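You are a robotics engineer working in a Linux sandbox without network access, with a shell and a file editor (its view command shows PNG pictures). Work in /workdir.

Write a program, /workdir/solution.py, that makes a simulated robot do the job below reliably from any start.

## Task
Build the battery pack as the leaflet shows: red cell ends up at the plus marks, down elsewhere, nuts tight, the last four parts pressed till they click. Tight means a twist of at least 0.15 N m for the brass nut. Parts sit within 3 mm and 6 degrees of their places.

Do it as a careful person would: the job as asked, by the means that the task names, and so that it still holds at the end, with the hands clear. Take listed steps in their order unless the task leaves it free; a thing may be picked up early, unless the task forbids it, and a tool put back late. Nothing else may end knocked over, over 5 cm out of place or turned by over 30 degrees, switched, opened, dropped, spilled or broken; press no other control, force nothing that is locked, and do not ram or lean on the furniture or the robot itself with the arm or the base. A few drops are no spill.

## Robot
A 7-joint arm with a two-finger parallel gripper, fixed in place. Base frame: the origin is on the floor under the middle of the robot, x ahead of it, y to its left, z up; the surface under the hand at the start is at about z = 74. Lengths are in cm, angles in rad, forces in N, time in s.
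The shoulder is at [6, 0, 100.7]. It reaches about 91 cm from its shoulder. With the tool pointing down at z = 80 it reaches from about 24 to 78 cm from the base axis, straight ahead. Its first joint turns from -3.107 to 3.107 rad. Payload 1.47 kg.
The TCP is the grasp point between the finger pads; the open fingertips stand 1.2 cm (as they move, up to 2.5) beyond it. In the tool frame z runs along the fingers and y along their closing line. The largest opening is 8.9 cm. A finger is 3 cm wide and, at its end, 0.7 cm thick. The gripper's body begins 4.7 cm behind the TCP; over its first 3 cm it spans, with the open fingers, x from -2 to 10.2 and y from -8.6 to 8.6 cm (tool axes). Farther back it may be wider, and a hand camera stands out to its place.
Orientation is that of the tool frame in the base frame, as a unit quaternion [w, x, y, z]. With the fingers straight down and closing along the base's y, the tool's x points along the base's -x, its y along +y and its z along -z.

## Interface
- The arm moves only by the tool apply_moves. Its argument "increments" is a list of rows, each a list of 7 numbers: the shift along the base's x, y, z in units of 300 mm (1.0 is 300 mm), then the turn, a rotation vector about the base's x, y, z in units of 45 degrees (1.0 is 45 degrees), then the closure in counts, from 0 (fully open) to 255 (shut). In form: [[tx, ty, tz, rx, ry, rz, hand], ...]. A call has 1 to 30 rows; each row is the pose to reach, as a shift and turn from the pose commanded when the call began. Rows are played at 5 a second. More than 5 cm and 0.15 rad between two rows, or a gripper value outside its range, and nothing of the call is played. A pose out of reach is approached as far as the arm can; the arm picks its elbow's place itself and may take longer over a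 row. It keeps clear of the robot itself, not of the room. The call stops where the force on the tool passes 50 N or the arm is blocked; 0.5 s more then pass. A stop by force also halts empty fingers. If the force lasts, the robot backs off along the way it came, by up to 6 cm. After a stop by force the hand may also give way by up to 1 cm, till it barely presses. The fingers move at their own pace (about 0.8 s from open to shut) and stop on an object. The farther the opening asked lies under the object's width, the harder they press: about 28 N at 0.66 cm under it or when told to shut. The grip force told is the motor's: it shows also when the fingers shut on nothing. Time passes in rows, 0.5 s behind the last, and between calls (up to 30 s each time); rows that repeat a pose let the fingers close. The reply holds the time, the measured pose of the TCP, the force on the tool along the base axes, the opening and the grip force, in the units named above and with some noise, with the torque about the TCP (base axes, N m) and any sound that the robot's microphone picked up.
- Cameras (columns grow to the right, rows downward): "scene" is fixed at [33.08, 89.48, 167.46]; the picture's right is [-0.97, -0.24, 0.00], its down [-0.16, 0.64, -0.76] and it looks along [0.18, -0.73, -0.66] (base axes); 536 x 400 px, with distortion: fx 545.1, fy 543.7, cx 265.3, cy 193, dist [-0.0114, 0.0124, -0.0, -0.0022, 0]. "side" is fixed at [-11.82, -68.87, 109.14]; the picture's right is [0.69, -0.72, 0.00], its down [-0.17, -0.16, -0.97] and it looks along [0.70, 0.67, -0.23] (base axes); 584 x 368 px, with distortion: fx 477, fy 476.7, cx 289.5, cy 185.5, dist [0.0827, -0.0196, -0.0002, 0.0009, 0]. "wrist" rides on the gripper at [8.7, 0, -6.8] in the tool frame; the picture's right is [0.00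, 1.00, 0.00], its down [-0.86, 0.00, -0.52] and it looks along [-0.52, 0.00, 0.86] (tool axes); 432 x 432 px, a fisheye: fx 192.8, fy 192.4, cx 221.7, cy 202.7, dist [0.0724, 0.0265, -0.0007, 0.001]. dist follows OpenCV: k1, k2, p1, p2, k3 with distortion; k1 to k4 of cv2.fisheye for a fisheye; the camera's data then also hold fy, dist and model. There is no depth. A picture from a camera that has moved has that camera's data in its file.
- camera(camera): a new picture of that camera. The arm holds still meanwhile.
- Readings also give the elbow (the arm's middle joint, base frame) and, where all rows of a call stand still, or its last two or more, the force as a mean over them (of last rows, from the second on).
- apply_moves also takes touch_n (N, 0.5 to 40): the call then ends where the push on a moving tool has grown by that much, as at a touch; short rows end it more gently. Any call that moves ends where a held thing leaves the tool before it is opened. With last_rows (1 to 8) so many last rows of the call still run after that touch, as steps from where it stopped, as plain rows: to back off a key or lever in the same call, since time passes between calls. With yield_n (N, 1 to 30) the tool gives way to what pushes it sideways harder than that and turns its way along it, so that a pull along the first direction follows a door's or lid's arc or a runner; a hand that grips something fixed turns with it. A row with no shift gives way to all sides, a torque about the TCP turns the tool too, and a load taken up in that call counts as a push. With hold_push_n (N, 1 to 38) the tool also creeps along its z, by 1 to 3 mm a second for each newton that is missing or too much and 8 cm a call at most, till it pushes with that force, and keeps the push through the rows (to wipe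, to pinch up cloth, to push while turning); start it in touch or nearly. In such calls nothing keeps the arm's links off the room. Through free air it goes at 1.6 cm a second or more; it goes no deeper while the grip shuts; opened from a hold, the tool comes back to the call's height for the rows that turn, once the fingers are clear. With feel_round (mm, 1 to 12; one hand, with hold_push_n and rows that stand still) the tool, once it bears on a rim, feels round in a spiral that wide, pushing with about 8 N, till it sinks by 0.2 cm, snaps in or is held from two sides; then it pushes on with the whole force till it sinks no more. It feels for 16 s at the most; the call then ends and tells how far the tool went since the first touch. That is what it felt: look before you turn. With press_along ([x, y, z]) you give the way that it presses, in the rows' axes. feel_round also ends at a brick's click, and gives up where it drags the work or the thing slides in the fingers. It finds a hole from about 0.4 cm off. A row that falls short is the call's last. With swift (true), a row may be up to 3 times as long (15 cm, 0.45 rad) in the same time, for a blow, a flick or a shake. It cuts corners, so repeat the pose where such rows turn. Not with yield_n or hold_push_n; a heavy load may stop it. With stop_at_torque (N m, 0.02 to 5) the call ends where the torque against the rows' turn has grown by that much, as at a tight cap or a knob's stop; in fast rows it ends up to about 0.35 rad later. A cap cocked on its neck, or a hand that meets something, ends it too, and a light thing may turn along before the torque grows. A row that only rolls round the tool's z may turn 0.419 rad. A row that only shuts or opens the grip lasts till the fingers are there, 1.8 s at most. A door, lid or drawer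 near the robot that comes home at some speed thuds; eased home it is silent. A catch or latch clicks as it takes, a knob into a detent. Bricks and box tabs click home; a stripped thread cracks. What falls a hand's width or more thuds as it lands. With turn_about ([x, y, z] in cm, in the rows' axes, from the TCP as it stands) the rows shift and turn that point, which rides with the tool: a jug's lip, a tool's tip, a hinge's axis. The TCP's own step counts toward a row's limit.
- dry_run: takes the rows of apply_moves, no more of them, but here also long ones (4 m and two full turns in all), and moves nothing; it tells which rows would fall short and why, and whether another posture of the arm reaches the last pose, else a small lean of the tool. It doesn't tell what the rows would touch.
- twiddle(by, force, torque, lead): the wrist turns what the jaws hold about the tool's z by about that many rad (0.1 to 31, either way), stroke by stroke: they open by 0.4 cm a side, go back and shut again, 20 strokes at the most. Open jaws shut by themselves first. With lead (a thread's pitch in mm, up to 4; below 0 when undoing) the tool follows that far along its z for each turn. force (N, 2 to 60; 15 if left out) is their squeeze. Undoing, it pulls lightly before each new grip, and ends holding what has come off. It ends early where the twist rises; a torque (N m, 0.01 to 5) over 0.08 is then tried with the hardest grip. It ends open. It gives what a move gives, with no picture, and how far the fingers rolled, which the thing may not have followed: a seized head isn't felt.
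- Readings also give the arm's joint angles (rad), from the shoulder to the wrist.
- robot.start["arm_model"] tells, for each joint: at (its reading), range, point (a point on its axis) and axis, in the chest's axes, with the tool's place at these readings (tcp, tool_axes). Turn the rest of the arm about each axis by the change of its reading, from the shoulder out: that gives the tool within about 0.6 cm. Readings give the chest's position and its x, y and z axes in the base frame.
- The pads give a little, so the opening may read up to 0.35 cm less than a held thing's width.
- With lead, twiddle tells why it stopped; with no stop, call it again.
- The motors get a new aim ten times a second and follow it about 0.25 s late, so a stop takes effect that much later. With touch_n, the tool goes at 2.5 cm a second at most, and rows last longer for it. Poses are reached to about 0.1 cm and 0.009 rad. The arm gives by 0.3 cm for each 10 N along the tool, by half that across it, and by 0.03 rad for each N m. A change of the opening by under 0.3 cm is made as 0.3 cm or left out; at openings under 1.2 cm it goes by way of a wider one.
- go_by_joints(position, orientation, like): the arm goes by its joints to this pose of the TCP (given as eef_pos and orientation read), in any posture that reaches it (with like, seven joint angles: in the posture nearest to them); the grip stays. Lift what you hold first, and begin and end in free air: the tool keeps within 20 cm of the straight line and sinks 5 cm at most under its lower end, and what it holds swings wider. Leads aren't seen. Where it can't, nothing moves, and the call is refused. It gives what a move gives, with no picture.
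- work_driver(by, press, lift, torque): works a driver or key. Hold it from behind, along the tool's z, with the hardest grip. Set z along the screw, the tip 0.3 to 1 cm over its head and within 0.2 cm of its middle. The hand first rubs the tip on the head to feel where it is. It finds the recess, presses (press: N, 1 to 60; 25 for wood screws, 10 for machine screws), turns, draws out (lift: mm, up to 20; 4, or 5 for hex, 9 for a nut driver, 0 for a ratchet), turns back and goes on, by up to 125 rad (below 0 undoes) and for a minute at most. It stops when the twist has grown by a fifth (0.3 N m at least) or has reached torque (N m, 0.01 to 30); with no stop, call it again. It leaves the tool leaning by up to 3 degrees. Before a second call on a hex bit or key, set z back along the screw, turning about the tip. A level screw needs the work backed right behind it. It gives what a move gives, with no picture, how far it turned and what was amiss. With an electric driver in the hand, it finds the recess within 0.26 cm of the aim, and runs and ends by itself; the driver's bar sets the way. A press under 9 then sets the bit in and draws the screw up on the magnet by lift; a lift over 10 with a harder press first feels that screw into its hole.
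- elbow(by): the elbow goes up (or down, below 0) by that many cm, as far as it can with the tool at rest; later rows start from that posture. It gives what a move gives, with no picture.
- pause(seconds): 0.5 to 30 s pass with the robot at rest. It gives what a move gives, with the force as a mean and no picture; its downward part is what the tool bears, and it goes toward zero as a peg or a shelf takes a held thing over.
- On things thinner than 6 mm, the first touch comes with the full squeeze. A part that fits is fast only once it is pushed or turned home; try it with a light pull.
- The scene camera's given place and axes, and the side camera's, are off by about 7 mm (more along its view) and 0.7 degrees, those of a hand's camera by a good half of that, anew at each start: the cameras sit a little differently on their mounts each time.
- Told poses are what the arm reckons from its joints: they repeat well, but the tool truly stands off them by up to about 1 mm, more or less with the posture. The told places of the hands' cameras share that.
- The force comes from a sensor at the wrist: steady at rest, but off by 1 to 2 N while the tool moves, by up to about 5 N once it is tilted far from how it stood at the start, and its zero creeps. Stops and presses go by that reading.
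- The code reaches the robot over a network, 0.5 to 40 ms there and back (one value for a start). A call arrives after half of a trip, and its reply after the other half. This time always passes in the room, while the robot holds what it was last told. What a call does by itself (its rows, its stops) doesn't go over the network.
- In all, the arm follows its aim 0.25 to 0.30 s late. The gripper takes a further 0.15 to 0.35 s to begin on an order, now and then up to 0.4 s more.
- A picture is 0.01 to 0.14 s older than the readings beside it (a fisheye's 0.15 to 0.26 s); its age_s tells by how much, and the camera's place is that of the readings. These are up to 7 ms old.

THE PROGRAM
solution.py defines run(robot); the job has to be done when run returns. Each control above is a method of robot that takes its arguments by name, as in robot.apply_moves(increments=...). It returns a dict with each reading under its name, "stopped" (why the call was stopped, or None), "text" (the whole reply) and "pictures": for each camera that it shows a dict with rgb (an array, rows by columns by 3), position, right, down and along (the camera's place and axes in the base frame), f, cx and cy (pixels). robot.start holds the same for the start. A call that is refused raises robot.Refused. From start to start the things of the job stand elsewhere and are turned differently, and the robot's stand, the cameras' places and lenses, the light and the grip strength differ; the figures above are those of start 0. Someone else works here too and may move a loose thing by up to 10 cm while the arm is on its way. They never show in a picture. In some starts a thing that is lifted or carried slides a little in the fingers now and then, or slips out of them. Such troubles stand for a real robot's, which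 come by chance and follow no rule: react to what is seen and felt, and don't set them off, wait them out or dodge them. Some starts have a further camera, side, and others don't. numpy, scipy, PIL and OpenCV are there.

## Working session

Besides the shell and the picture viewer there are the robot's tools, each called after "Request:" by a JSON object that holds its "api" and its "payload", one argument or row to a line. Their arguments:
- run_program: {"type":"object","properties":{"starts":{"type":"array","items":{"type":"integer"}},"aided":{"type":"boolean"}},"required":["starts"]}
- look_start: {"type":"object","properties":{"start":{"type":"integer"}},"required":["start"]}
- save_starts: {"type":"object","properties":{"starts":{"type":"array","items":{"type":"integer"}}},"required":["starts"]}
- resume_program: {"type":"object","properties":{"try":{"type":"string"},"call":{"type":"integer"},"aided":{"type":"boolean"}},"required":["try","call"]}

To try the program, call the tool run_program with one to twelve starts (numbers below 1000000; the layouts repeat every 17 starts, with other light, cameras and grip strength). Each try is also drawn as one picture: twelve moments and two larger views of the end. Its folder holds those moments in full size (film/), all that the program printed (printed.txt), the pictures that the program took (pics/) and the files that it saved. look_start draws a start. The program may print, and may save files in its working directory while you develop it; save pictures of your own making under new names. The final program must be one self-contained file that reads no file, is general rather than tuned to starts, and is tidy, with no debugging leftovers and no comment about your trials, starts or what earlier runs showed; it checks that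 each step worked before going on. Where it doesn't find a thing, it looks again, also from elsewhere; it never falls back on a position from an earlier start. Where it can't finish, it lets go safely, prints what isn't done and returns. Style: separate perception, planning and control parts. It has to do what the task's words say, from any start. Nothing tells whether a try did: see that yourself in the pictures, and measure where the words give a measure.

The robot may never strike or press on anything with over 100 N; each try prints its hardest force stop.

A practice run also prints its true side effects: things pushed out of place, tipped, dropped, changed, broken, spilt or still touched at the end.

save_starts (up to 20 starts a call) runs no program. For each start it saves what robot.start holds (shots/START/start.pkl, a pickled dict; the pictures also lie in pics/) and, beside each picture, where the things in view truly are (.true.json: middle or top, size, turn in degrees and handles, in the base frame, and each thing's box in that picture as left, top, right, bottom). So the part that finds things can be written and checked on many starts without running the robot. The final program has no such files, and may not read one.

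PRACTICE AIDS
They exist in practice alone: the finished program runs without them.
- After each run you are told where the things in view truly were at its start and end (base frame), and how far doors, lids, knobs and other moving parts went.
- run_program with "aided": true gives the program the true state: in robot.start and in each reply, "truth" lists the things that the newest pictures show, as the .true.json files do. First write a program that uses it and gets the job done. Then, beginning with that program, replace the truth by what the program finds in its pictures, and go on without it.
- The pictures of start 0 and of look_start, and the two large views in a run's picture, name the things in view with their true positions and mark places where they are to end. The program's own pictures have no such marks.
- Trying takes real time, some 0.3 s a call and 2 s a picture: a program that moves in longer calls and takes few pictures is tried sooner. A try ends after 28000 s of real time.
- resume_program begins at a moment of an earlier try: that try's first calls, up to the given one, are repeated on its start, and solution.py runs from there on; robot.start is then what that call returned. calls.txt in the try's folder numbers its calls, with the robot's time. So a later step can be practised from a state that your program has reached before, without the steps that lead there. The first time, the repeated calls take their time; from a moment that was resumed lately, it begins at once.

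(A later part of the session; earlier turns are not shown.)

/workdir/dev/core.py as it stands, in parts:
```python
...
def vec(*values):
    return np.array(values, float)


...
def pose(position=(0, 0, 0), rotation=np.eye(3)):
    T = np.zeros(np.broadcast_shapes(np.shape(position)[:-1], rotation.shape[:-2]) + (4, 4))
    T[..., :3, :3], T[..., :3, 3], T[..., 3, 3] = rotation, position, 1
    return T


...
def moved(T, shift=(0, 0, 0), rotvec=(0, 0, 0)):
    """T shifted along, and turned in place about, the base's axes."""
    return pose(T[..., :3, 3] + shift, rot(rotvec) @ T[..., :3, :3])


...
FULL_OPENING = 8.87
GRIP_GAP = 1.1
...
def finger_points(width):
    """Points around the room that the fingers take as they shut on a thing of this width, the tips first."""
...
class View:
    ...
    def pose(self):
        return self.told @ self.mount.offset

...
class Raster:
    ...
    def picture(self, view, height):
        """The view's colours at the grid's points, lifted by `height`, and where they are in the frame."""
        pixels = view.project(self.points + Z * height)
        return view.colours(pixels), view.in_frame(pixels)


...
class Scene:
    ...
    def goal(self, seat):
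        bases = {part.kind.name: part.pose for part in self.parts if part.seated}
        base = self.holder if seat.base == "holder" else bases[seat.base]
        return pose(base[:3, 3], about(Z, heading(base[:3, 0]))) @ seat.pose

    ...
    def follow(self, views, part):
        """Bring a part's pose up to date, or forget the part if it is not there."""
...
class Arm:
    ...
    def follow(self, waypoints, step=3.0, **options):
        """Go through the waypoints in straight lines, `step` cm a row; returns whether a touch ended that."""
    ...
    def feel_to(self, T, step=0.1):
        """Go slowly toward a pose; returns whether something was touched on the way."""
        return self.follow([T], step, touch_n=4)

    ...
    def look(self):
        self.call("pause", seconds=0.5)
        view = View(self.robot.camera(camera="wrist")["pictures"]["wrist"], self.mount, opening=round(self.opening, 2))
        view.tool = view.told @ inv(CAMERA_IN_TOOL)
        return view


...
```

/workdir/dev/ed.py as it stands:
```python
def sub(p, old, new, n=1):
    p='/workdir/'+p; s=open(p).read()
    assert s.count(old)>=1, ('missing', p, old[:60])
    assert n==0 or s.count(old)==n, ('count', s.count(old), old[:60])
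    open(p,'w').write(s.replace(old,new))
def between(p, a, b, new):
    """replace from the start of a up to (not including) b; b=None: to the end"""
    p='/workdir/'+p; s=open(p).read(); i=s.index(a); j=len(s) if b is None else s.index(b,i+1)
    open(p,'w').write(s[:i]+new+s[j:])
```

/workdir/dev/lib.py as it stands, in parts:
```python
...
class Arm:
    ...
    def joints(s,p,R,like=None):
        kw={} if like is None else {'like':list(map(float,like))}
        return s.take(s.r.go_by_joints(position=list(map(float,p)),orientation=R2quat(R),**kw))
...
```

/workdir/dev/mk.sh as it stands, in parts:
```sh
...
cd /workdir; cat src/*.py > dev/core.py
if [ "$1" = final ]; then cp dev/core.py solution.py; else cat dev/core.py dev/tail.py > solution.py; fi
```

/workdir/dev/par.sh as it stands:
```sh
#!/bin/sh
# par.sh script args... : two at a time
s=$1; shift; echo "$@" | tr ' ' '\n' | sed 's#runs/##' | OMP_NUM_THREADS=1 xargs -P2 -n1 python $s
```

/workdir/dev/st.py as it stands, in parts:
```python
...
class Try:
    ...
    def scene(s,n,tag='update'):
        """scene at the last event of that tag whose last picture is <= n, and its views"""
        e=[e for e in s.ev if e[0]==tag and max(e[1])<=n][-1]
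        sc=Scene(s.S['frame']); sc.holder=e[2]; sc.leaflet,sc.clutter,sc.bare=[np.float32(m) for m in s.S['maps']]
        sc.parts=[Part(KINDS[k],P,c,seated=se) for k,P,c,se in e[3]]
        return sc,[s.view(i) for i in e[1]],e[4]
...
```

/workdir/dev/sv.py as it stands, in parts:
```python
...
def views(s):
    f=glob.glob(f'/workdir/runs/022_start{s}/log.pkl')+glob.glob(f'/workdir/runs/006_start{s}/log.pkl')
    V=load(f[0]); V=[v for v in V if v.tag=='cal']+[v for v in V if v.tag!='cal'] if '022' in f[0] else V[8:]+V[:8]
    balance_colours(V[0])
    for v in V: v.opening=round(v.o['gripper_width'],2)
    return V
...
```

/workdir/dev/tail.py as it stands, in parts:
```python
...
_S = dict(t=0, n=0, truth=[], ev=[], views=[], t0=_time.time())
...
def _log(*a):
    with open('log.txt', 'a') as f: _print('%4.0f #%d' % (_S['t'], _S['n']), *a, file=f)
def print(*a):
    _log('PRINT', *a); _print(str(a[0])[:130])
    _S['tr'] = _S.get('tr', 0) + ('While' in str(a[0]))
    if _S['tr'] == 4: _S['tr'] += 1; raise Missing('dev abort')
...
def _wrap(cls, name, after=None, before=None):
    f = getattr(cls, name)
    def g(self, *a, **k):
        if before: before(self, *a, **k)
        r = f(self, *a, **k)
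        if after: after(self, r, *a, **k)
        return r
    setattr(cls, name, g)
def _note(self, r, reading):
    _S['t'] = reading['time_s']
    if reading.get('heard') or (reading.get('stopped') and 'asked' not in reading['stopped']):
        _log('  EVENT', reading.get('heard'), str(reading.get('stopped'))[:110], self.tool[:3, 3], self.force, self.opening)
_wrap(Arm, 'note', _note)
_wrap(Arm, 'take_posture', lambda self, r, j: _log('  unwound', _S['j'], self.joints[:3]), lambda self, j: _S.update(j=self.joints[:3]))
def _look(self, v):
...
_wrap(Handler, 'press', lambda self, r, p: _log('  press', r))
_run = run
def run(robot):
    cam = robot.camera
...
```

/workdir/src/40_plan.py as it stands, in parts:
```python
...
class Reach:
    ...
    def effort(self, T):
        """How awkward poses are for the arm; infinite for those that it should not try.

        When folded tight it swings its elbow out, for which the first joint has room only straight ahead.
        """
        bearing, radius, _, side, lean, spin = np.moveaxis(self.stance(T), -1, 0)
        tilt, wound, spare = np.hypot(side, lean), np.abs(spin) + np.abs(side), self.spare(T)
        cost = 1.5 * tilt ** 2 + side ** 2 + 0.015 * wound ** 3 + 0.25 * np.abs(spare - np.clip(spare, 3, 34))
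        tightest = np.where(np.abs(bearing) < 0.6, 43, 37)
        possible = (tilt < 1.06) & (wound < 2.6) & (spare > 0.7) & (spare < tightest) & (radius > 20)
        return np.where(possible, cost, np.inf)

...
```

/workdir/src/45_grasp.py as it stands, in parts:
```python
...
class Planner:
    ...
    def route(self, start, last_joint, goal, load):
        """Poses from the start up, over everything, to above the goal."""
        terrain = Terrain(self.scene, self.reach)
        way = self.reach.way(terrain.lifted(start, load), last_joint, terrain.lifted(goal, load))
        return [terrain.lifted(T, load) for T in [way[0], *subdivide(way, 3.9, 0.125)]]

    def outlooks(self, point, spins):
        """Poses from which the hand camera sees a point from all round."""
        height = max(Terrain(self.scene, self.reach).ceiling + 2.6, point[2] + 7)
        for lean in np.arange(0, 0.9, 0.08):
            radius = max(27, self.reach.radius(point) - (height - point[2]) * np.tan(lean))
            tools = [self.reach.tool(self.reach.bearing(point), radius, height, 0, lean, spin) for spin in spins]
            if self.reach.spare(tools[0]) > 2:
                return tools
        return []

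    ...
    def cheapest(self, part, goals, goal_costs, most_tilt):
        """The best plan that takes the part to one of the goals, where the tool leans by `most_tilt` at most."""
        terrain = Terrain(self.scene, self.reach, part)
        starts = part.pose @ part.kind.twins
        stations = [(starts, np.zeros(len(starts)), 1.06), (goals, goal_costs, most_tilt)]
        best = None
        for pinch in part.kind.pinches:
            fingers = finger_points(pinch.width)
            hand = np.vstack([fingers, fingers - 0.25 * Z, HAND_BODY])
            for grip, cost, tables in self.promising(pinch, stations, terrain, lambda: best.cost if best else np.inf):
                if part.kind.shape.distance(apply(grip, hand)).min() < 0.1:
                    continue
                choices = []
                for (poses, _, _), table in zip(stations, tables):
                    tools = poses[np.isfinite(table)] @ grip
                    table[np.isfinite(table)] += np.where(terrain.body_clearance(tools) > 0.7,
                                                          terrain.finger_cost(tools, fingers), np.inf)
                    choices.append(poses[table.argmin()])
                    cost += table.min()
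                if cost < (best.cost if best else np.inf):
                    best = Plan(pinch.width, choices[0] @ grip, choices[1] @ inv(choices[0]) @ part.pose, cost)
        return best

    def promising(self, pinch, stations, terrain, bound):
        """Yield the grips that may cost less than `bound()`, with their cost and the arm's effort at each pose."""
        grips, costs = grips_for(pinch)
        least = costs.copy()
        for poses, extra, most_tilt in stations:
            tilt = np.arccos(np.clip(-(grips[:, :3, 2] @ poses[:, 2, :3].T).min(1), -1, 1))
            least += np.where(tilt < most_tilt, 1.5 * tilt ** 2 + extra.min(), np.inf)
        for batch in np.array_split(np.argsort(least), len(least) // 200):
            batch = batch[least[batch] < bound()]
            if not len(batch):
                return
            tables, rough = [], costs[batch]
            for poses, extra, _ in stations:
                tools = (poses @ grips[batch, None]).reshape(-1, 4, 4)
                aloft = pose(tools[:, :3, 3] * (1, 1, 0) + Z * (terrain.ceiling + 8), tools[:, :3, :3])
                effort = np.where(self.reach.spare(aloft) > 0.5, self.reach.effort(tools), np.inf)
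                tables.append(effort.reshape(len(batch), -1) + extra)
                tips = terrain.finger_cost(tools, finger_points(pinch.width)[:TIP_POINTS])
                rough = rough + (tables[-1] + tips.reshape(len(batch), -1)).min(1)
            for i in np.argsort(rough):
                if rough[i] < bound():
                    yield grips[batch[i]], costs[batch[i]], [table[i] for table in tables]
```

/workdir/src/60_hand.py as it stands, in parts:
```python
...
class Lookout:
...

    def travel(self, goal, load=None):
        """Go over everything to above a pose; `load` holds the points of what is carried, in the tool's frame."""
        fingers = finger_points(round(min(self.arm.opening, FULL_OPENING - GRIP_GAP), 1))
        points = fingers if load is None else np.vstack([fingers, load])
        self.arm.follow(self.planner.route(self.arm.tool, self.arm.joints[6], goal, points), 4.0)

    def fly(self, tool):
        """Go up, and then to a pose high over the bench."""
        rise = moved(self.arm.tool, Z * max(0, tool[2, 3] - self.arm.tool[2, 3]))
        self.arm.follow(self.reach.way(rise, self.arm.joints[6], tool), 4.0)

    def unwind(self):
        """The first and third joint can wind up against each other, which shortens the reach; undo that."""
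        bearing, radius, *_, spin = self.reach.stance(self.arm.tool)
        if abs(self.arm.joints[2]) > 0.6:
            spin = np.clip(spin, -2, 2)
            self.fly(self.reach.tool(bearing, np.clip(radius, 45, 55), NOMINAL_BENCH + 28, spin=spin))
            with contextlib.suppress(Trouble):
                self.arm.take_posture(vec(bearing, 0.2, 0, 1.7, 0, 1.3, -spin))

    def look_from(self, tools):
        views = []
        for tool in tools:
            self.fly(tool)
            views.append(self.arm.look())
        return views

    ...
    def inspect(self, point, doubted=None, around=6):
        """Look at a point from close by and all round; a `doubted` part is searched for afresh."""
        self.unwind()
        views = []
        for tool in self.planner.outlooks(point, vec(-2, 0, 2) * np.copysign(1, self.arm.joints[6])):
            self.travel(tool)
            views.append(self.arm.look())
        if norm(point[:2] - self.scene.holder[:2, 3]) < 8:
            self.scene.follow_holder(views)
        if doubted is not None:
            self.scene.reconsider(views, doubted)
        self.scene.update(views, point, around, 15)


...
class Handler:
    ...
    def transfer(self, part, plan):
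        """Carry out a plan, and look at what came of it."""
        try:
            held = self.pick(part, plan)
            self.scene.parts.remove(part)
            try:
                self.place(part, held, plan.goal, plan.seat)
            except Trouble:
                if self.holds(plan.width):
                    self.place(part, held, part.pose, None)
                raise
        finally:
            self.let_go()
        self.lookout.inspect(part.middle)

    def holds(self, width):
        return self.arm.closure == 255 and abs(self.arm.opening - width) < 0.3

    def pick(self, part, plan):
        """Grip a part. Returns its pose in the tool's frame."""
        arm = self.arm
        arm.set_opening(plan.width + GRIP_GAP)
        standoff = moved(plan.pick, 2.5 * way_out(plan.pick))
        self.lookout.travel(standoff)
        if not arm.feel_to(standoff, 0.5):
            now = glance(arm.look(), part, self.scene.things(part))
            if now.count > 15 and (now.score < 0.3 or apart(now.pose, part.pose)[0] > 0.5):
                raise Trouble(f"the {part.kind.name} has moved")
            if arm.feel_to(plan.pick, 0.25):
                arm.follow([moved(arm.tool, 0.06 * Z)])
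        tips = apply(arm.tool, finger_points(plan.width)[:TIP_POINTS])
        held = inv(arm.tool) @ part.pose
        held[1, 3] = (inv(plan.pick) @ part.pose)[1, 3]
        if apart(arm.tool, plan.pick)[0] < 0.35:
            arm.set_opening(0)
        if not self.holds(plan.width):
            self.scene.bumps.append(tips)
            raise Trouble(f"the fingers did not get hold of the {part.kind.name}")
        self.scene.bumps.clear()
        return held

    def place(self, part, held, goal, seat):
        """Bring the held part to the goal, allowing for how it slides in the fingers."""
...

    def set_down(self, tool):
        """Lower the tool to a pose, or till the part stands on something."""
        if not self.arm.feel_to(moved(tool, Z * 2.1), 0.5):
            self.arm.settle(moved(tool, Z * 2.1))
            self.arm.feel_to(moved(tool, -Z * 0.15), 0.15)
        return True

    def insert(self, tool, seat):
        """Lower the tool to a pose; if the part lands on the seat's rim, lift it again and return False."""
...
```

```bash
cd /workdir && cat > /tmp/e.py <<'EOF'
import sys; sys.path.insert(0,'dev')
from ed import *
between('src/40_plan.py','        cost = 1.5 * tilt ** 2','        return np.where(possible','''        stretched, folded = np.maximum(3 - spare, 0), np.maximum(spare - 34, 0) * np.clip(np.abs(bearing) / 0.5, 1, 2.6)
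        cost = 1.5 * tilt ** 2 + side ** 2 + 0.015 * wound ** 3 + 0.25 * (stretched + folded)
        possible = (tilt < 1.06) & (wound < 2.6) & (stretched < 2.3) & (folded < 9) & (radius > 20)
''')
sub('src/45_grasp.py','''        best = None
        for pinch in part.kind.pinches:''','''        best, height = None, terrain.ceiling + 3 + min(5, 1.3 * part.kind.shape.radius)

        def bound():
            return best.cost if best else np.inf

        for pinch in part.kind.pinches:''')
sub('src/45_grasp.py','stations, terrain, lambda: best.cost if best else np.inf):','stations, terrain, height, bound):')
sub('src/45_grasp.py','if cost < (best.cost if best else np.inf):','if cost < bound():')
sub('src/45_grasp.py','''    def promising(self, pinch, stations, terrain, bound):
        """Yield the grips that may cost less than `bound()`, with their cost and the arm's effort at each pose."""
''','''    def promising(self, pinch, stations, terrain, height, bound):
        """Yield the grips that may cost less than `bound()`, with their cost and the arm's effort at each pose.

        The arm must also reach each pose when it is raised to the carrying `height`.
        """
''')
sub('src/45_grasp.py','Z * (terrain.ceiling + 8)','Z * height')
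# travel / fly
between('src/60_hand.py','    def travel(self','    def unwind(','''    def travel(self, goal, load=np.zeros((0, 3))):
        """Go over everything to above a pose; `load` holds the points of what is carried, in the tool's frame.

        As long as nothing is known of the bench, the goal has to lie high over it.
        """
        arm = self.arm
        if self.planner:
            fingers = finger_points(round(min(arm.opening, FULL_OPENING - GRIP_GAP), 1))
            way = self.planner.route(arm.tool, arm.joints[6], goal, np.vstack([fingers, load]))
        else:
            way = self.reach.way(moved(arm.tool, Z * max(0, goal[2, 3] - arm.tool[2, 3])), arm.joints[6], goal)
        arm.follow(way, 4.0)

''')
sub('src/60_hand.py','self.fly(','self.travel(',0)
sub('src/60_hand.py','''        views = []
        for tool in self.planner.outlooks(point, vec(-2, 0, 2) * np.copysign(1, self.arm.joints[6])):
            self.travel(tool)
            views.append(self.arm.look())
''','''        views = self.look_from(self.planner.outlooks(point, vec(-2, 0, 2) * np.copysign(1, self.arm.joints[6])))
''')
sub('src/45_grasp.py','radius = max(27, ','radius = max(33, ')
sub('src/60_hand.py','''                if self.holds(plan.width):
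                    self.place(part, held, part.pose, None)
                raise
''','''                if self.holds(plan.width):
                    self.put_back(part, held)
                raise
''')
between('src/60_hand.py','    def holds(self, width):','    def pick(','''    def holds(self, width):
        """Whether the fingers are shut on a thing of this width; a thin one sinks deeper into the pads."""
        return self.arm.closure == 255 and -0.3 < width - self.arm.opening < (0.3 if width > 1 else 0.45)

''')
sub('src/60_hand.py','''    def set_down(self, tool):''','''    def put_back(self, part, held):
        """Set the held part down where it came from or, failing that, right where the hand is."""
        width = self.arm.opening
        try:
            self.place(part, held, part.pose, None)
        except Trouble:
            if self.holds(width):
                self.arm.feel_to(moved(self.arm.tool, Z * (self.scene.bench - self.arm.tool[2, 3])), 0.4)

    def set_down(self, tool):''')
# dev logging
sub('dev/tail.py',"""    _log('PRINT', *a); _print""","""    _log('PRINT', *a, _S.get('why', '')); _print""")
sub('dev/tail.py',"""    _S['t'] = reading['time_s']
""","""    _S['t'] = reading['time_s']
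    for l in str(reading.get('text')).split('\\n'):
        if 'out of reach' in l: _log('  SHORT', l[48:150], self.tool[:3, 3], self.joints)
""")
sub('dev/tail.py',"_run = run\n","_wrap(Handler, 'holds', lambda self, r, w: r or _log('  nohold', w, self.arm.opening, self.arm.closure, self.arm.tool[:3, 3]))\n_run = run\n")
sub('dev/tail.py',"== 4:","== 7:")
EOF
python /tmp/e.py; sh dev/mk.sh; sh dev/par.sh dev/t_plan.py runs/037_start{86,85,88,93} runs/031_start35 runs/029_start1 2>&1 | cut -c1-250 | tail -20
```

```text
037_start86 29s case stage c7.2 w3.4 t0/0 s28/22 > stage c4.6 w3.4 t37/53 s5/33 > c0.4 w6.0 t0/0 s20/19; fuse c6.4 w2.9 t38/52 s27/37
037_start88 27s board c4.2 w2.0 t39/45 s1/14; case stage c6.7 w3.4 t0/0 s29/22 > stage c4.3 w3.4 t37/53 s30/3 > c0.4 w6.0 t0/0 s26/15; cap c3.8 w3.1 t37/38 s2/15; fuse stage c6.1 w2.9 t0/0 s27/22 > c3.6 w2.9 t38/53 s4/35
037_start93 13s cell c2.4 w1.8 t23/23 s2/24; plate c3.1 w0.6 t9/15 s18/12; cap c1.9 w4.1 t22/22 s33/8; fuse c6.4 w2.9 t60/30 s41/2
031_start35 27s case stage c7.2 w3.4 t0/0 s28/26 > stage c4.3 w3.4 t45/45 s33/4 > c0.4 w6.0 t0/0 s22/18; fuse c6.0 w2.9 t38/52 s27/37
037_start85 107s board stage c9.8 w3.4 t47/53 s1/34 > c0.3 w2.0 t15/0 s17/14; case stage c4.7 w3.4 t38/53 s32/3 > c0.4 w6.0 t0/0 s22/15; fuse stage c5.8 w2.9 t0/0 s27/23 > c3.8 w2.9 t38/53 s7/35
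029_start1 28s case stage c6.9 w3.4 t0/0 s28/22 > stage c4.3 w3.4 t37/53 s5/31 > c0.5 w6.0 t0/0 s14/19; fuse c6.1 w2.9 t38/53 s28/37
```

```bash
cd /workdir && wc -l src/*.py && cat src/70_job.py
```

```text
  230 src/00_head.py
  177 src/10_kit.py
  261 src/20_vision.py
  319 src/30_find.py
  113 src/35_scene.py
   95 src/40_plan.py
  218 src/45_grasp.py
  118 src/50_arm.py
  248 src/60_hand.py
  147 src/70_job.py
 1926 total


# ======================================================================================================
# Control: the leaflet's steps
# ======================================================================================================


class Builder:
    """Works through the leaflet and checks each step before the next."""

    ATTEMPTS = 9

    def __init__(self, lookout):
        self.lookout, self.scene, self.planner = lookout, lookout.scene, lookout.planner
        self.handler = Handler(lookout)
        self.nuts = []

    def steps(self):
        steps = [(f"placing {seat.name}", functools.partial(self.seat, seat)) for seat in (*CELL_SEATS, PLATE_SEAT)]
        steps += [(f"screwing on {seat.name}", functools.partial(self.screw_on, seat)) for seat in NUT_SEATS]
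        steps += [("tightening the nuts", self.tighten)]
        return steps + [(f"clicking in {seat.name}", functools.partial(self.click_in, seat)) for seat in CLICK_SEATS]

    def seat(self, seat):
        """Bring a part into its seat, and return it once it is seen there."""
        for _ in range(self.ATTEMPTS):
            part = self.scene.part_in(seat)
            if part is not None:
                part.seated = True
                return part
            try:
                part = self.fetch(seat)
                self.advance(part, seat)
            except Trouble as trouble:
                print(f"While placing {seat.name}: {trouble}")
                if part is not None:
                    part.failures += 1
                self.lookout.inspect(vec(*self.lookout.arm.tool[:2, 3], self.scene.bench), around=12)
        raise Trouble(f"{seat.name} could not be placed")

    def fetch(self, seat):
        """The loose part that suits a seat best, freshly looked at. A fallen cell goes first, as it is in the way."""
        def awkwardness(part):
            uprightness = part.pose[:3, 2] @ seat.pose[:3, 2] if seat.kind.name == "cell" else 0
            distance = norm(part.middle - self.scene.holder[:3, 3])
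            unfit = part.suspect or uprightness < -0.7
            return distance + 100 * part.failures + 50 * (uprightness > 0.7) + 400 * unfit

        look_around = functools.partial(self.lookout.look_for, seat.kind)
        searches = [look_around, self.uncover, look_around]
        for _ in range(self.ATTEMPTS):
            part = min(self.scene.loose(seat.kind), key=awkwardness, default=None)
            if (part is None or awkwardness(part) > 300) and self.scene.lacks(seat.kind) and searches:
                searches.pop()()
            elif part is not None:
                last_resort = part.suspect
                if self.lookout.examine(part) and (last_resort or not part.suspect):
                    return part
        raise Missing(f"no {seat.kind.name} was found")

    def uncover(self):
        """Lay aside the parts that are propped up on something, which may be a missing part."""
        for part in self.scene.loose():
            if part.kind.flat and part.points[:, 2].max() > self.scene.bench + 2.1 and self.lookout.examine(part):
                self.lay_aside(part)

    def lay_aside(self, part):
        plan, spot = next(self.planner.to_bench(part, about(X, np.pi * (part.pose[2, 2] < -0.7))), None), part.middle
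        if plan is None:
            raise Trouble(f"the {part.kind.name} cannot be gripped")
        self.handler.transfer(part, plan)
        self.lookout.inspect(spot)

    def advance(self, part, seat):
        """Take the part to its seat, or to a spot from which that is easier, or clear the way to it."""
        blockers = self.scene.covers(part)
        if not blockers:
            plan = self.planner.next_step(part, seat)
            if plan:
                return self.handler.transfer(part, plan)
            blockers = sorted((p for p in self.scene.loose() if p is not part and p.distance(part) < 5),
                              key=part.distance)
        if not blockers:
            raise Trouble(f"the {part.kind.name} cannot be gripped")
        if self.lookout.examine(blockers[0]):
            self.lay_aside(blockers[0])

    def turn_nut(self, nut, angle, torque):
        """Turn a nut by the angle or till it meets the torque; returns how far it went and whether it met it."""
        total = 0.0
        for _ in range(self.ATTEMPTS):
            rolled, met = self.handler.screw(nut, angle - total, torque)
            total += rolled
            nut.pose[2, 3] = max(nut.pose[2, 3] - THREAD_PITCH * rolled / (2 * np.pi),
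                                 self.scene.bench + TIGHT_NUT_HEIGHT)
            if met or total > angle - 1.5:
                break
        return total, met

    def screw_on(self, seat):
        """Run a nut down to just over the plate; tightened alone, it would lever the plate off."""
        for _ in range(4):
            nut = self.seat(seat)
            gap = nut.middle[2] - self.scene.bench - TIGHT_NUT_HEIGHT
            if gap < 0.3:
                return self.nuts.append(nut)
            self.turn_nut(nut, 2 * np.pi * min(gap - 0.1, 0.5) / THREAD_PITCH, 0.05)
            nut.seated = False
            self.lookout.inspect(nut.middle)
        raise Trouble(f"{seat.name} does not take the thread")

    def tighten(self):
        """Snug both nuts, then tighten them in turn till both have met the torque in two rounds running."""
        for nut in self.nuts[::-1]:
            self.turn_nut(nut, 25, 0.05)
        met = []
        for _ in range(4):
            met += [self.turn_nut(nut, 12, TIGHT_TORQUE)[1] for nut in self.nuts]
            if met[-4:] == [True] * 4:
                return
        raise Trouble("the nuts do not get tight")

    def click_in(self, seat):
        for _ in range(3):
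            part = self.seat(seat)
            clicked = self.handler.press(apply(part.pose, seat.button))
            part.seated = False
            self.lookout.inspect(part.middle)
            if clicked and self.scene.part_in(seat):
                return self.seat(seat)
        raise Trouble(f"{seat.name} does not click")


def run(robot):
    arm = Arm(robot)
    lookout = Lookout(arm, Reach(robot.start))
    steps = [("the whole job", None)]
    try:
        lookout.find_holder()
        steps = Builder(lookout).steps()
        while steps:
            steps[0][1]()
            steps.pop(0)
        print("The battery pack is built.")
    except (Trouble, Missing) as trouble:
        print(f"Stopped: {trouble}. Not done: {', '.join(name for name, _ in steps)}.")
    arm.withdraw()
```

```bash
cd /workdir && cat src/40_plan.py src/45_grasp.py
```

```text
# ======================================================================================================
# Planning: where the arm can go
# ======================================================================================================


def downward(yaw):
    """The tool's orientation with the fingers straight down and the camera toward the heading `yaw`."""
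    return about(Z, yaw) @ about(X, np.pi)


def way_out(tool):
    """The steepest way up that slides the pads along what is between them."""
    return unit(Z - tool[2, 1] * tool[:3, 1])


def subdivide(poses, step, angle):
    """Poses along the straight lines through the given ones, without the first."""
    dense = []
    for a, b in zip(poses, poses[1:]):
        change, count = difference(b, a), max(1, int(np.ceil((apart(b, a) / (step, angle)).max())))
        dense += [moved(a, *np.split(change * i / count, 2)) for i in range(1, count + 1)]
    return dense


class Reach:
    """The arm's reach, and tool poses as stances: bearing, radius, height, side lean, outward lean, spin.

    The spin is that of the last joint, reversed. Ways are straight lines between stances, so they never
    cross the joint's end, where the camera would point at the robot.
    """

    def __init__(self, start):
        model = start["arm_model"]
        shoulder, elbow, wrist = np.array(model["point"])[[1, 3, 5]]
        self.shoulder = shoulder @ np.array(start["chest axes"]) + start["chest position"]
        self.length = norm(elbow - shoulder) + norm(wrist - elbow)
        offset = np.array(model["tool_axes"]) @ (wrist - model["tcp"])
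        self.wrist_back, self.wrist_aside = -offset[2], norm(offset[:2])

    def bearing(self, points):
        return heading(points - self.shoulder)

    def radius(self, points):
        return norm((points - self.shoulder)[..., :2], axis=-1)

    def stance(self, T):
        position = T[..., :3, 3]
        local = about(Z, -self.bearing(position)) @ T[..., :3, :3]
        lean = swing(-Z, local[..., 2])
        spin = heading((rot(-lean) @ local)[..., 0])
        return np.stack([self.bearing(position), self.radius(position), position[..., 2],
                         lean[..., 0], -lean[..., 1], spin], -1)

    def tool(self, bearing, radius, height, side=0.0, lean=0.0, spin=0.0):
        foot = pose(self.shoulder * (1, 1, 0), about(Z, bearing))
        return foot @ pose((radius, 0, height), rot((side, -lean, 0)) @ downward(spin))

    def flange(self, T):
        """The point of the tool's axis that lies level with the wrist."""
        return T[..., :3, 3] - self.wrist_back * T[..., :3, 2]

    def wrist_points(self, T):
        """Points under the wrist, which stands off the tool's axis on the robot's side."""
        flange, axis = self.flange(T), T[..., :3, 2]
        inward = unit((self.shoulder - flange) * (1, 1, 0))
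        wrist = flange + self.wrist_aside * unit(np.cross(np.cross(axis, inward), axis))
        ring = np.vstack([about(Z, np.arange(8) * np.pi / 4) @ vec(r, 0, z) for r, z in ((2.2, -5.5), (5, -3.5))])
        return np.concatenate([point[..., None, :] + ring for point in (flange, wrist)], -2)

    def spare(self, T):
        """By how much the arm could stretch farther."""
        out = self.flange(T) - self.shoulder
        along, across = (out * T[..., :3, 2]).sum(-1), norm(np.cross(out, T[..., :3, 2]), axis=-1)
        return self.length - np.hypot(along, across - self.wrist_aside)

    def effort(self, T):
        """How awkward poses are for the arm; infinite for those that it should not try.

        When folded tight it swings its elbow out, for which the first joint has room only straight ahead.
        """
        bearing, radius, _, side, lean, spin = np.moveaxis(self.stance(T), -1, 0)
        tilt, wound, spare = np.hypot(side, lean), np.abs(spin) + np.abs(side), self.spare(T)
        stretched, folded = np.maximum(3 - spare, 0), np.maximum(spare - 34, 0) * np.clip(np.abs(bearing) / 0.5, 1, 2.6)
        cost = 1.5 * tilt ** 2 + side ** 2 + 0.015 * wound ** 3 + 0.25 * (stretched + folded)
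        possible = (tilt < 1.06) & (wound < 2.6) & (stretched < 2.3) & (folded < 9) & (radius > 20)
        return np.where(possible, cost, np.inf)

    def way(self, start, last_joint, goal):
        """Poses from the start, where the last joint has the given angle, to the goal."""
        a, b = self.stance(start), self.stance(goal)
        a[5] = wrap(a[5] + last_joint) - last_joint
        count = int(np.ceil(max(abs(b[0] - a[0]) / 0.25, norm(b[3:] - a[3:]) / 0.5, 1)))
        return [self.tool(*stance) for stance in np.linspace(a, b, count + 1)]


class Terrain:
    """The heights of all that the hand has to keep clear of."""

    def __init__(self, scene, reach, without=None):
        self.raster, self.reach, self.bench = scene.raster, reach, scene.bench
        heights = scene.heights(without)
        self.close, self.near, self.wide = (cv2.dilate(heights, disc(r / self.raster.step)) for r in (0.3, 0.8, 1.5))
        self.clutter = cv2.dilate(scene.clutter, disc(2))
        self.bumps = [self.raster.heap(tips + 0.2 * Z, 0.4) for tips in scene.bumps]
        self.ceiling = max([self.bench + 10] + [part.points[:, 2].max() for part in scene.parts]) + 1.5

    def clearances(self, points, *maps):
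        cells = self.raster.cells(points)
        return [points[..., 2] - self.bench - look_up(heights, cells) for heights in maps]

    def finger_cost(self, tools, fingers):
        points = apply(tools, fingers)
        close, near = self.clearances(points, self.close, self.near)
        clutter, *bumps = (np.sqrt((gaps < 0).sum(-1))
                           for gaps in self.clearances(points[..., :TIP_POINTS, :], self.clutter, *self.bumps))
        cost = 0.6 * np.clip(0.2 - near.min(-1), 0, 0.7) + 0.15 * clutter + 0.4 * sum(bumps)
        return np.where(close.min(-1) > 0.08, cost, np.inf)

    def body_clearance(self, tools):
        points = np.concatenate([apply(tools, HAND_BODY), self.reach.wrist_points(tools)], -2)
        return self.clearances(points, self.wide)[0].min(-1)

    def lifted(self, tool, load):
        """The pose raised till the hand, and the points that it carries, pass over everything."""
        points = apply(tool, load)
        need = max(self.ceiling - points[:, 2].min(), 1.5 - self.body_clearance(tool),
                   1.5 - self.clearances(points, self.wide)[0].min(), 0)
        return moved(tool, Z * need)


# ======================================================================================================
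# Planning: grips
# ======================================================================================================

TIP_POINTS = 56
EASY_COST = 4.3             # a plan that costs less is not worth bettering


@functools.cache
def grips_for(pinch):
    """Tool poses, in the part's frame, that take it by a pinch, and how poor a hold each one gives."""
    box, closing = pinch.box, np.eye(3)[pinch.axis]
    spans = [[0] if k == pinch.axis else (np.arange(36) + 0.5) / 36 - 0.5 for k in range(3)]
    face = np.stack(np.meshgrid(*spans), -1).reshape(-1, 3) * (box.high - box.low)
    grips, covers, costs = [], [], []
    for rotation in about(closing, np.arange(48) * np.pi / 24) @ np.c_[np.cross(Z, closing), closing, -Z]:
        across, _, along = (face @ rotation).T
        offset, depth = (a.reshape(-1, 1) for a in np.meshgrid(np.linspace(-1, 1, 17) * (across.max() + 0.8),
                                                               np.arange(0.25, 3.6, 0.11)))
        tip = along.min() + depth
        under = (np.abs(across - offset) < 1.5) & (along < tip) & (along > tip - 3)
        centre = under @ across / under.sum(1).clip(1)
        places = np.hstack([offset, 0 * offset, tip - finger_reach(pinch.width)])
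        grips.append(pose((box.low + box.high) / 2, rotation) @ pose(places))
        covers.append(under.mean(1))
        costs.append(0.3 * np.abs(centre - offset[:, 0]) + 0.12 * np.abs(centre) + 0.03 * depth[:, 0])
    grips, covers, costs = map(np.concatenate, (grips, covers, costs))
    useful = covers > 0.2 * covers.max()
    costs = pinch.cost + costs[useful] - 0.7 * np.log(covers[useful] / covers.max())
    return (pose(rotation=rot(pinch.rotvec)) @ grips[useful, None] @ TWO_WAYS).reshape(-1, 4, 4), costs.repeat(2)


@dataclass
class Plan:
    """How to take a part from where it is to a goal."""
    width: float
    pick: np.ndarray        # the tool's pose as it grips
    goal: np.ndarray        # the part's pose as it is let go
    cost: float
    seat: Seat = None       # the seat that the goal lies in, if any


class Planner:
    """Chooses ways, places to look from and grips."""

    def __init__(self, scene, reach):
        self.scene, self.reach = scene, reach

    def route(self, start, last_joint, goal, load):
        """Poses from the start up, over everything, to above the goal."""
        terrain = Terrain(self.scene, self.reach)
        way = self.reach.way(terrain.lifted(start, load), last_joint, terrain.lifted(goal, load))
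        return [terrain.lifted(T, load) for T in [way[0], *subdivide(way, 3.9, 0.125)]]

    def outlooks(self, point, spins):
        """Poses from which the hand camera sees a point from all round."""
        height = max(Terrain(self.scene, self.reach).ceiling + 2.6, point[2] + 7)
        for lean in np.arange(0, 0.9, 0.08):
            radius = max(33, self.reach.radius(point) - (height - point[2]) * np.tan(lean))
            tools = [self.reach.tool(self.reach.bearing(point), radius, height, 0, lean, spin) for spin in spins]
            if self.reach.spare(tools[0]) > 2:
                return tools
        return []

    def to_seat(self, part, seat):
        """A plan that takes the part straight to its seat, or None. The case sags unless it hangs straight."""
        goals = moved(self.scene.goal(seat), Z * seat.release) @ part.kind.twins
        plan = self.cheapest(part, goals, np.zeros(len(goals)), 0.3 if part.kind.name == "case" else 1.06)
        return plan and replace(plan, seat=seat)

    def to_bench(self, part, upright=UPRIGHT):
        """Yield plans that set the part on a free spot: upright, lying in various directions, or corner first.

        The fuse cannot stand on its blades, nor a cell on its red end.
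        """
        kind, spots = part.kind, self.free_spots(part)
        choices = [[UPRIGHT]] if kind.name != "fuse" and upright[2, 2] > 0 else []
        choices += [[rest, rest.T] for rest in kind.rests if abs(rest[2, 2]) < 0.5]
        choices += [rot(0.18 * vec(X + Y, X - Y))] * kind.flat
        for rests in choices if spots else ():
            goals, costs = self.bench_goals(part, spots, rests, upright)
            for _ in range(4 if rests[0][2, 2] < 0.5 else 1):
                plan = self.cheapest(part, goals, costs, 1.0)
                if plan is None:
                    break
                yield plan
                same_spot = norm(goals[:, :3, 3] - plan.goal[:3, 3], axis=1) < 5
                costs += (goals[:, :3, 2] @ plan.goal[:3, 2] > 0.6) * np.where(same_spot, 20, 1.5)

    def bench_goals(self, part, spots, rests, upright):
        """The part's poses on the spots, and their costs; if it lies, a slanted hand should get at its top."""
        terrain, home = Terrain(self.scene, self.reach, part), self.scene.holder[:3, :3]
        goals, costs = [], []
        for (spot, cost), spun, rest in itertools.product(spots, about(Z, np.arange(16) * np.pi / 8), rests):
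            rotation = spun @ home @ rest
            points, top = part.kind.shape.points @ (rotation @ upright).T, rotation[:, 2]
            if top[2] < 0.5:
                tools = pose(spot + Z * np.ptp(points[:, 2]) + 0.7 * part.kind.shape.radius * top,
                             downward(heading(top)) @ rot(-0.7 * Y)) @ TWO_WAYS
                cost += min(self.reach.effort(tools) + 5 * (terrain.body_clearance(moved(tools, 2 * Z)) < 0.5))
            goals.append(pose(spot - (*middle_of(points)[:2], points[:, 2].min()), rotation @ upright))
            costs.append(cost + 0.15 * norm(rotvec_of(rotation @ home.T)))
        return np.array(goals), np.array(costs)

    def next_step(self, part, seat, depth=2):
        """A plan that takes the part to its seat, or else the first of up to `depth` that lead to one; or None."""
        direct, now, options = self.to_seat(part, seat), part.pose, []
        for step in self.to_bench(part, seat.pose[:3, :3]) if depth and not direct else ():
            part.pose = step.goal
            sequel = self.next_step(part, seat, 0 if options and options[0][1].seat else depth - 1)
            part.pose = now
            if sequel:
                options.append((replace(step, cost=step.cost + sequel.cost), sequel))
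                if sequel.cost < EASY_COST:
                    break
        return min((step for step, _ in options), key=lambda step: step.cost, default=direct)

    def free_spots(self, part):
        """A few points of the bench with room for the part around them, and how unhandy each is."""
        scene, raster = self.scene, self.scene.raster
        bench = (filled(scene.bare > 0.3) > 0) | (raster.heap(part.points + Z, 1.0) > 0)
        clutter = cv2.blur(np.float32(scene.clutter > 0), (15, 15)) > 0.25
        room = cv2.distanceTransform(np.uint8(bench & ~clutter & (scene.heights(part) == 0)), cv2.DIST_L2, 5)
        room = room * raster.step - part.kind.shape.radius
        handy = np.clip(room, 0, 4) / 8 + 2 - 0.02 * np.abs(self.reach.radius(raster.points) - 50) - \
            0.005 * norm(raster.points - part.middle, axis=-1)
        return [(raster.place(cell)[:3, 3], 2.5 - handy[cell[::-1]])
                for cell in peaks(np.float32(handy * (room > 0)), 10 / raster.step, 0.1, 3)]

    def cheapest(self, part, goals, goal_costs, most_tilt):
        """The best plan that takes the part to one of the goals, where the tool leans by `most_tilt` at most."""
        terrain = Terrain(self.scene, self.reach, part)
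        starts = part.pose @ part.kind.twins
        stations = [(starts, np.zeros(len(starts)), 1.06), (goals, goal_costs, most_tilt)]
        best, height = None, terrain.ceiling + 3 + min(5, 1.3 * part.kind.shape.radius)

        def bound():
            return best.cost if best else np.inf

        for pinch in part.kind.pinches:
            fingers = finger_points(pinch.width)
            hand = np.vstack([fingers, fingers - 0.25 * Z, HAND_BODY])
            for grip, cost, tables in self.promising(pinch, stations, terrain, height, bound):
                if part.kind.shape.distance(apply(grip, hand)).min() < 0.1:
                    continue
                choices = []
                for (poses, _, _), table in zip(stations, tables):
                    tools = poses[np.isfinite(table)] @ grip
                    table[np.isfinite(table)] += np.where(terrain.body_clearance(tools) > 0.7,
                                                          terrain.finger_cost(tools, fingers), np.inf)
                    choices.append(poses[table.argmin()])
                    cost += table.min()
                if cost < bound():
                    best = Plan(pinch.width, choices[0] @ grip, choices[1] @ inv(choices[0]) @ part.pose, cost)
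        return best

    def promising(self, pinch, stations, terrain, height, bound):
        """Yield the grips that may cost less than `bound()`, with their cost and the arm's effort at each pose.

        The arm must also reach each pose when it is raised to the carrying `height`.
        """
        grips, costs = grips_for(pinch)
        least = costs.copy()
        for poses, extra, most_tilt in stations:
            tilt = np.arccos(np.clip(-(grips[:, :3, 2] @ poses[:, 2, :3].T).min(1), -1, 1))
            least += np.where(tilt < most_tilt, 1.5 * tilt ** 2 + extra.min(), np.inf)
        for batch in np.array_split(np.argsort(least), len(least) // 200):
            batch = batch[least[batch] < bound()]
            if not len(batch):
                return
            tables, rough = [], costs[batch]
            for poses, extra, _ in stations:
                tools = (poses @ grips[batch, None]).reshape(-1, 4, 4)
                aloft = pose(tools[:, :3, 3] * (1, 1, 0) + Z * height, tools[:, :3, :3])
                effort = np.where(self.reach.spare(aloft) > 0.5, self.reach.effort(tools), np.inf)
                tables.append(effort.reshape(len(batch), -1) + extra)
                tips = terrain.finger_cost(tools, finger_points(pinch.width)[:TIP_POINTS])
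                rough = rough + (tables[-1] + tips.reshape(len(batch), -1)).min(1)
            for i in np.argsort(rough):
                if rough[i] < bound():
                    yield grips[batch[i]], costs[batch[i]], [table[i] for table in tables]
```

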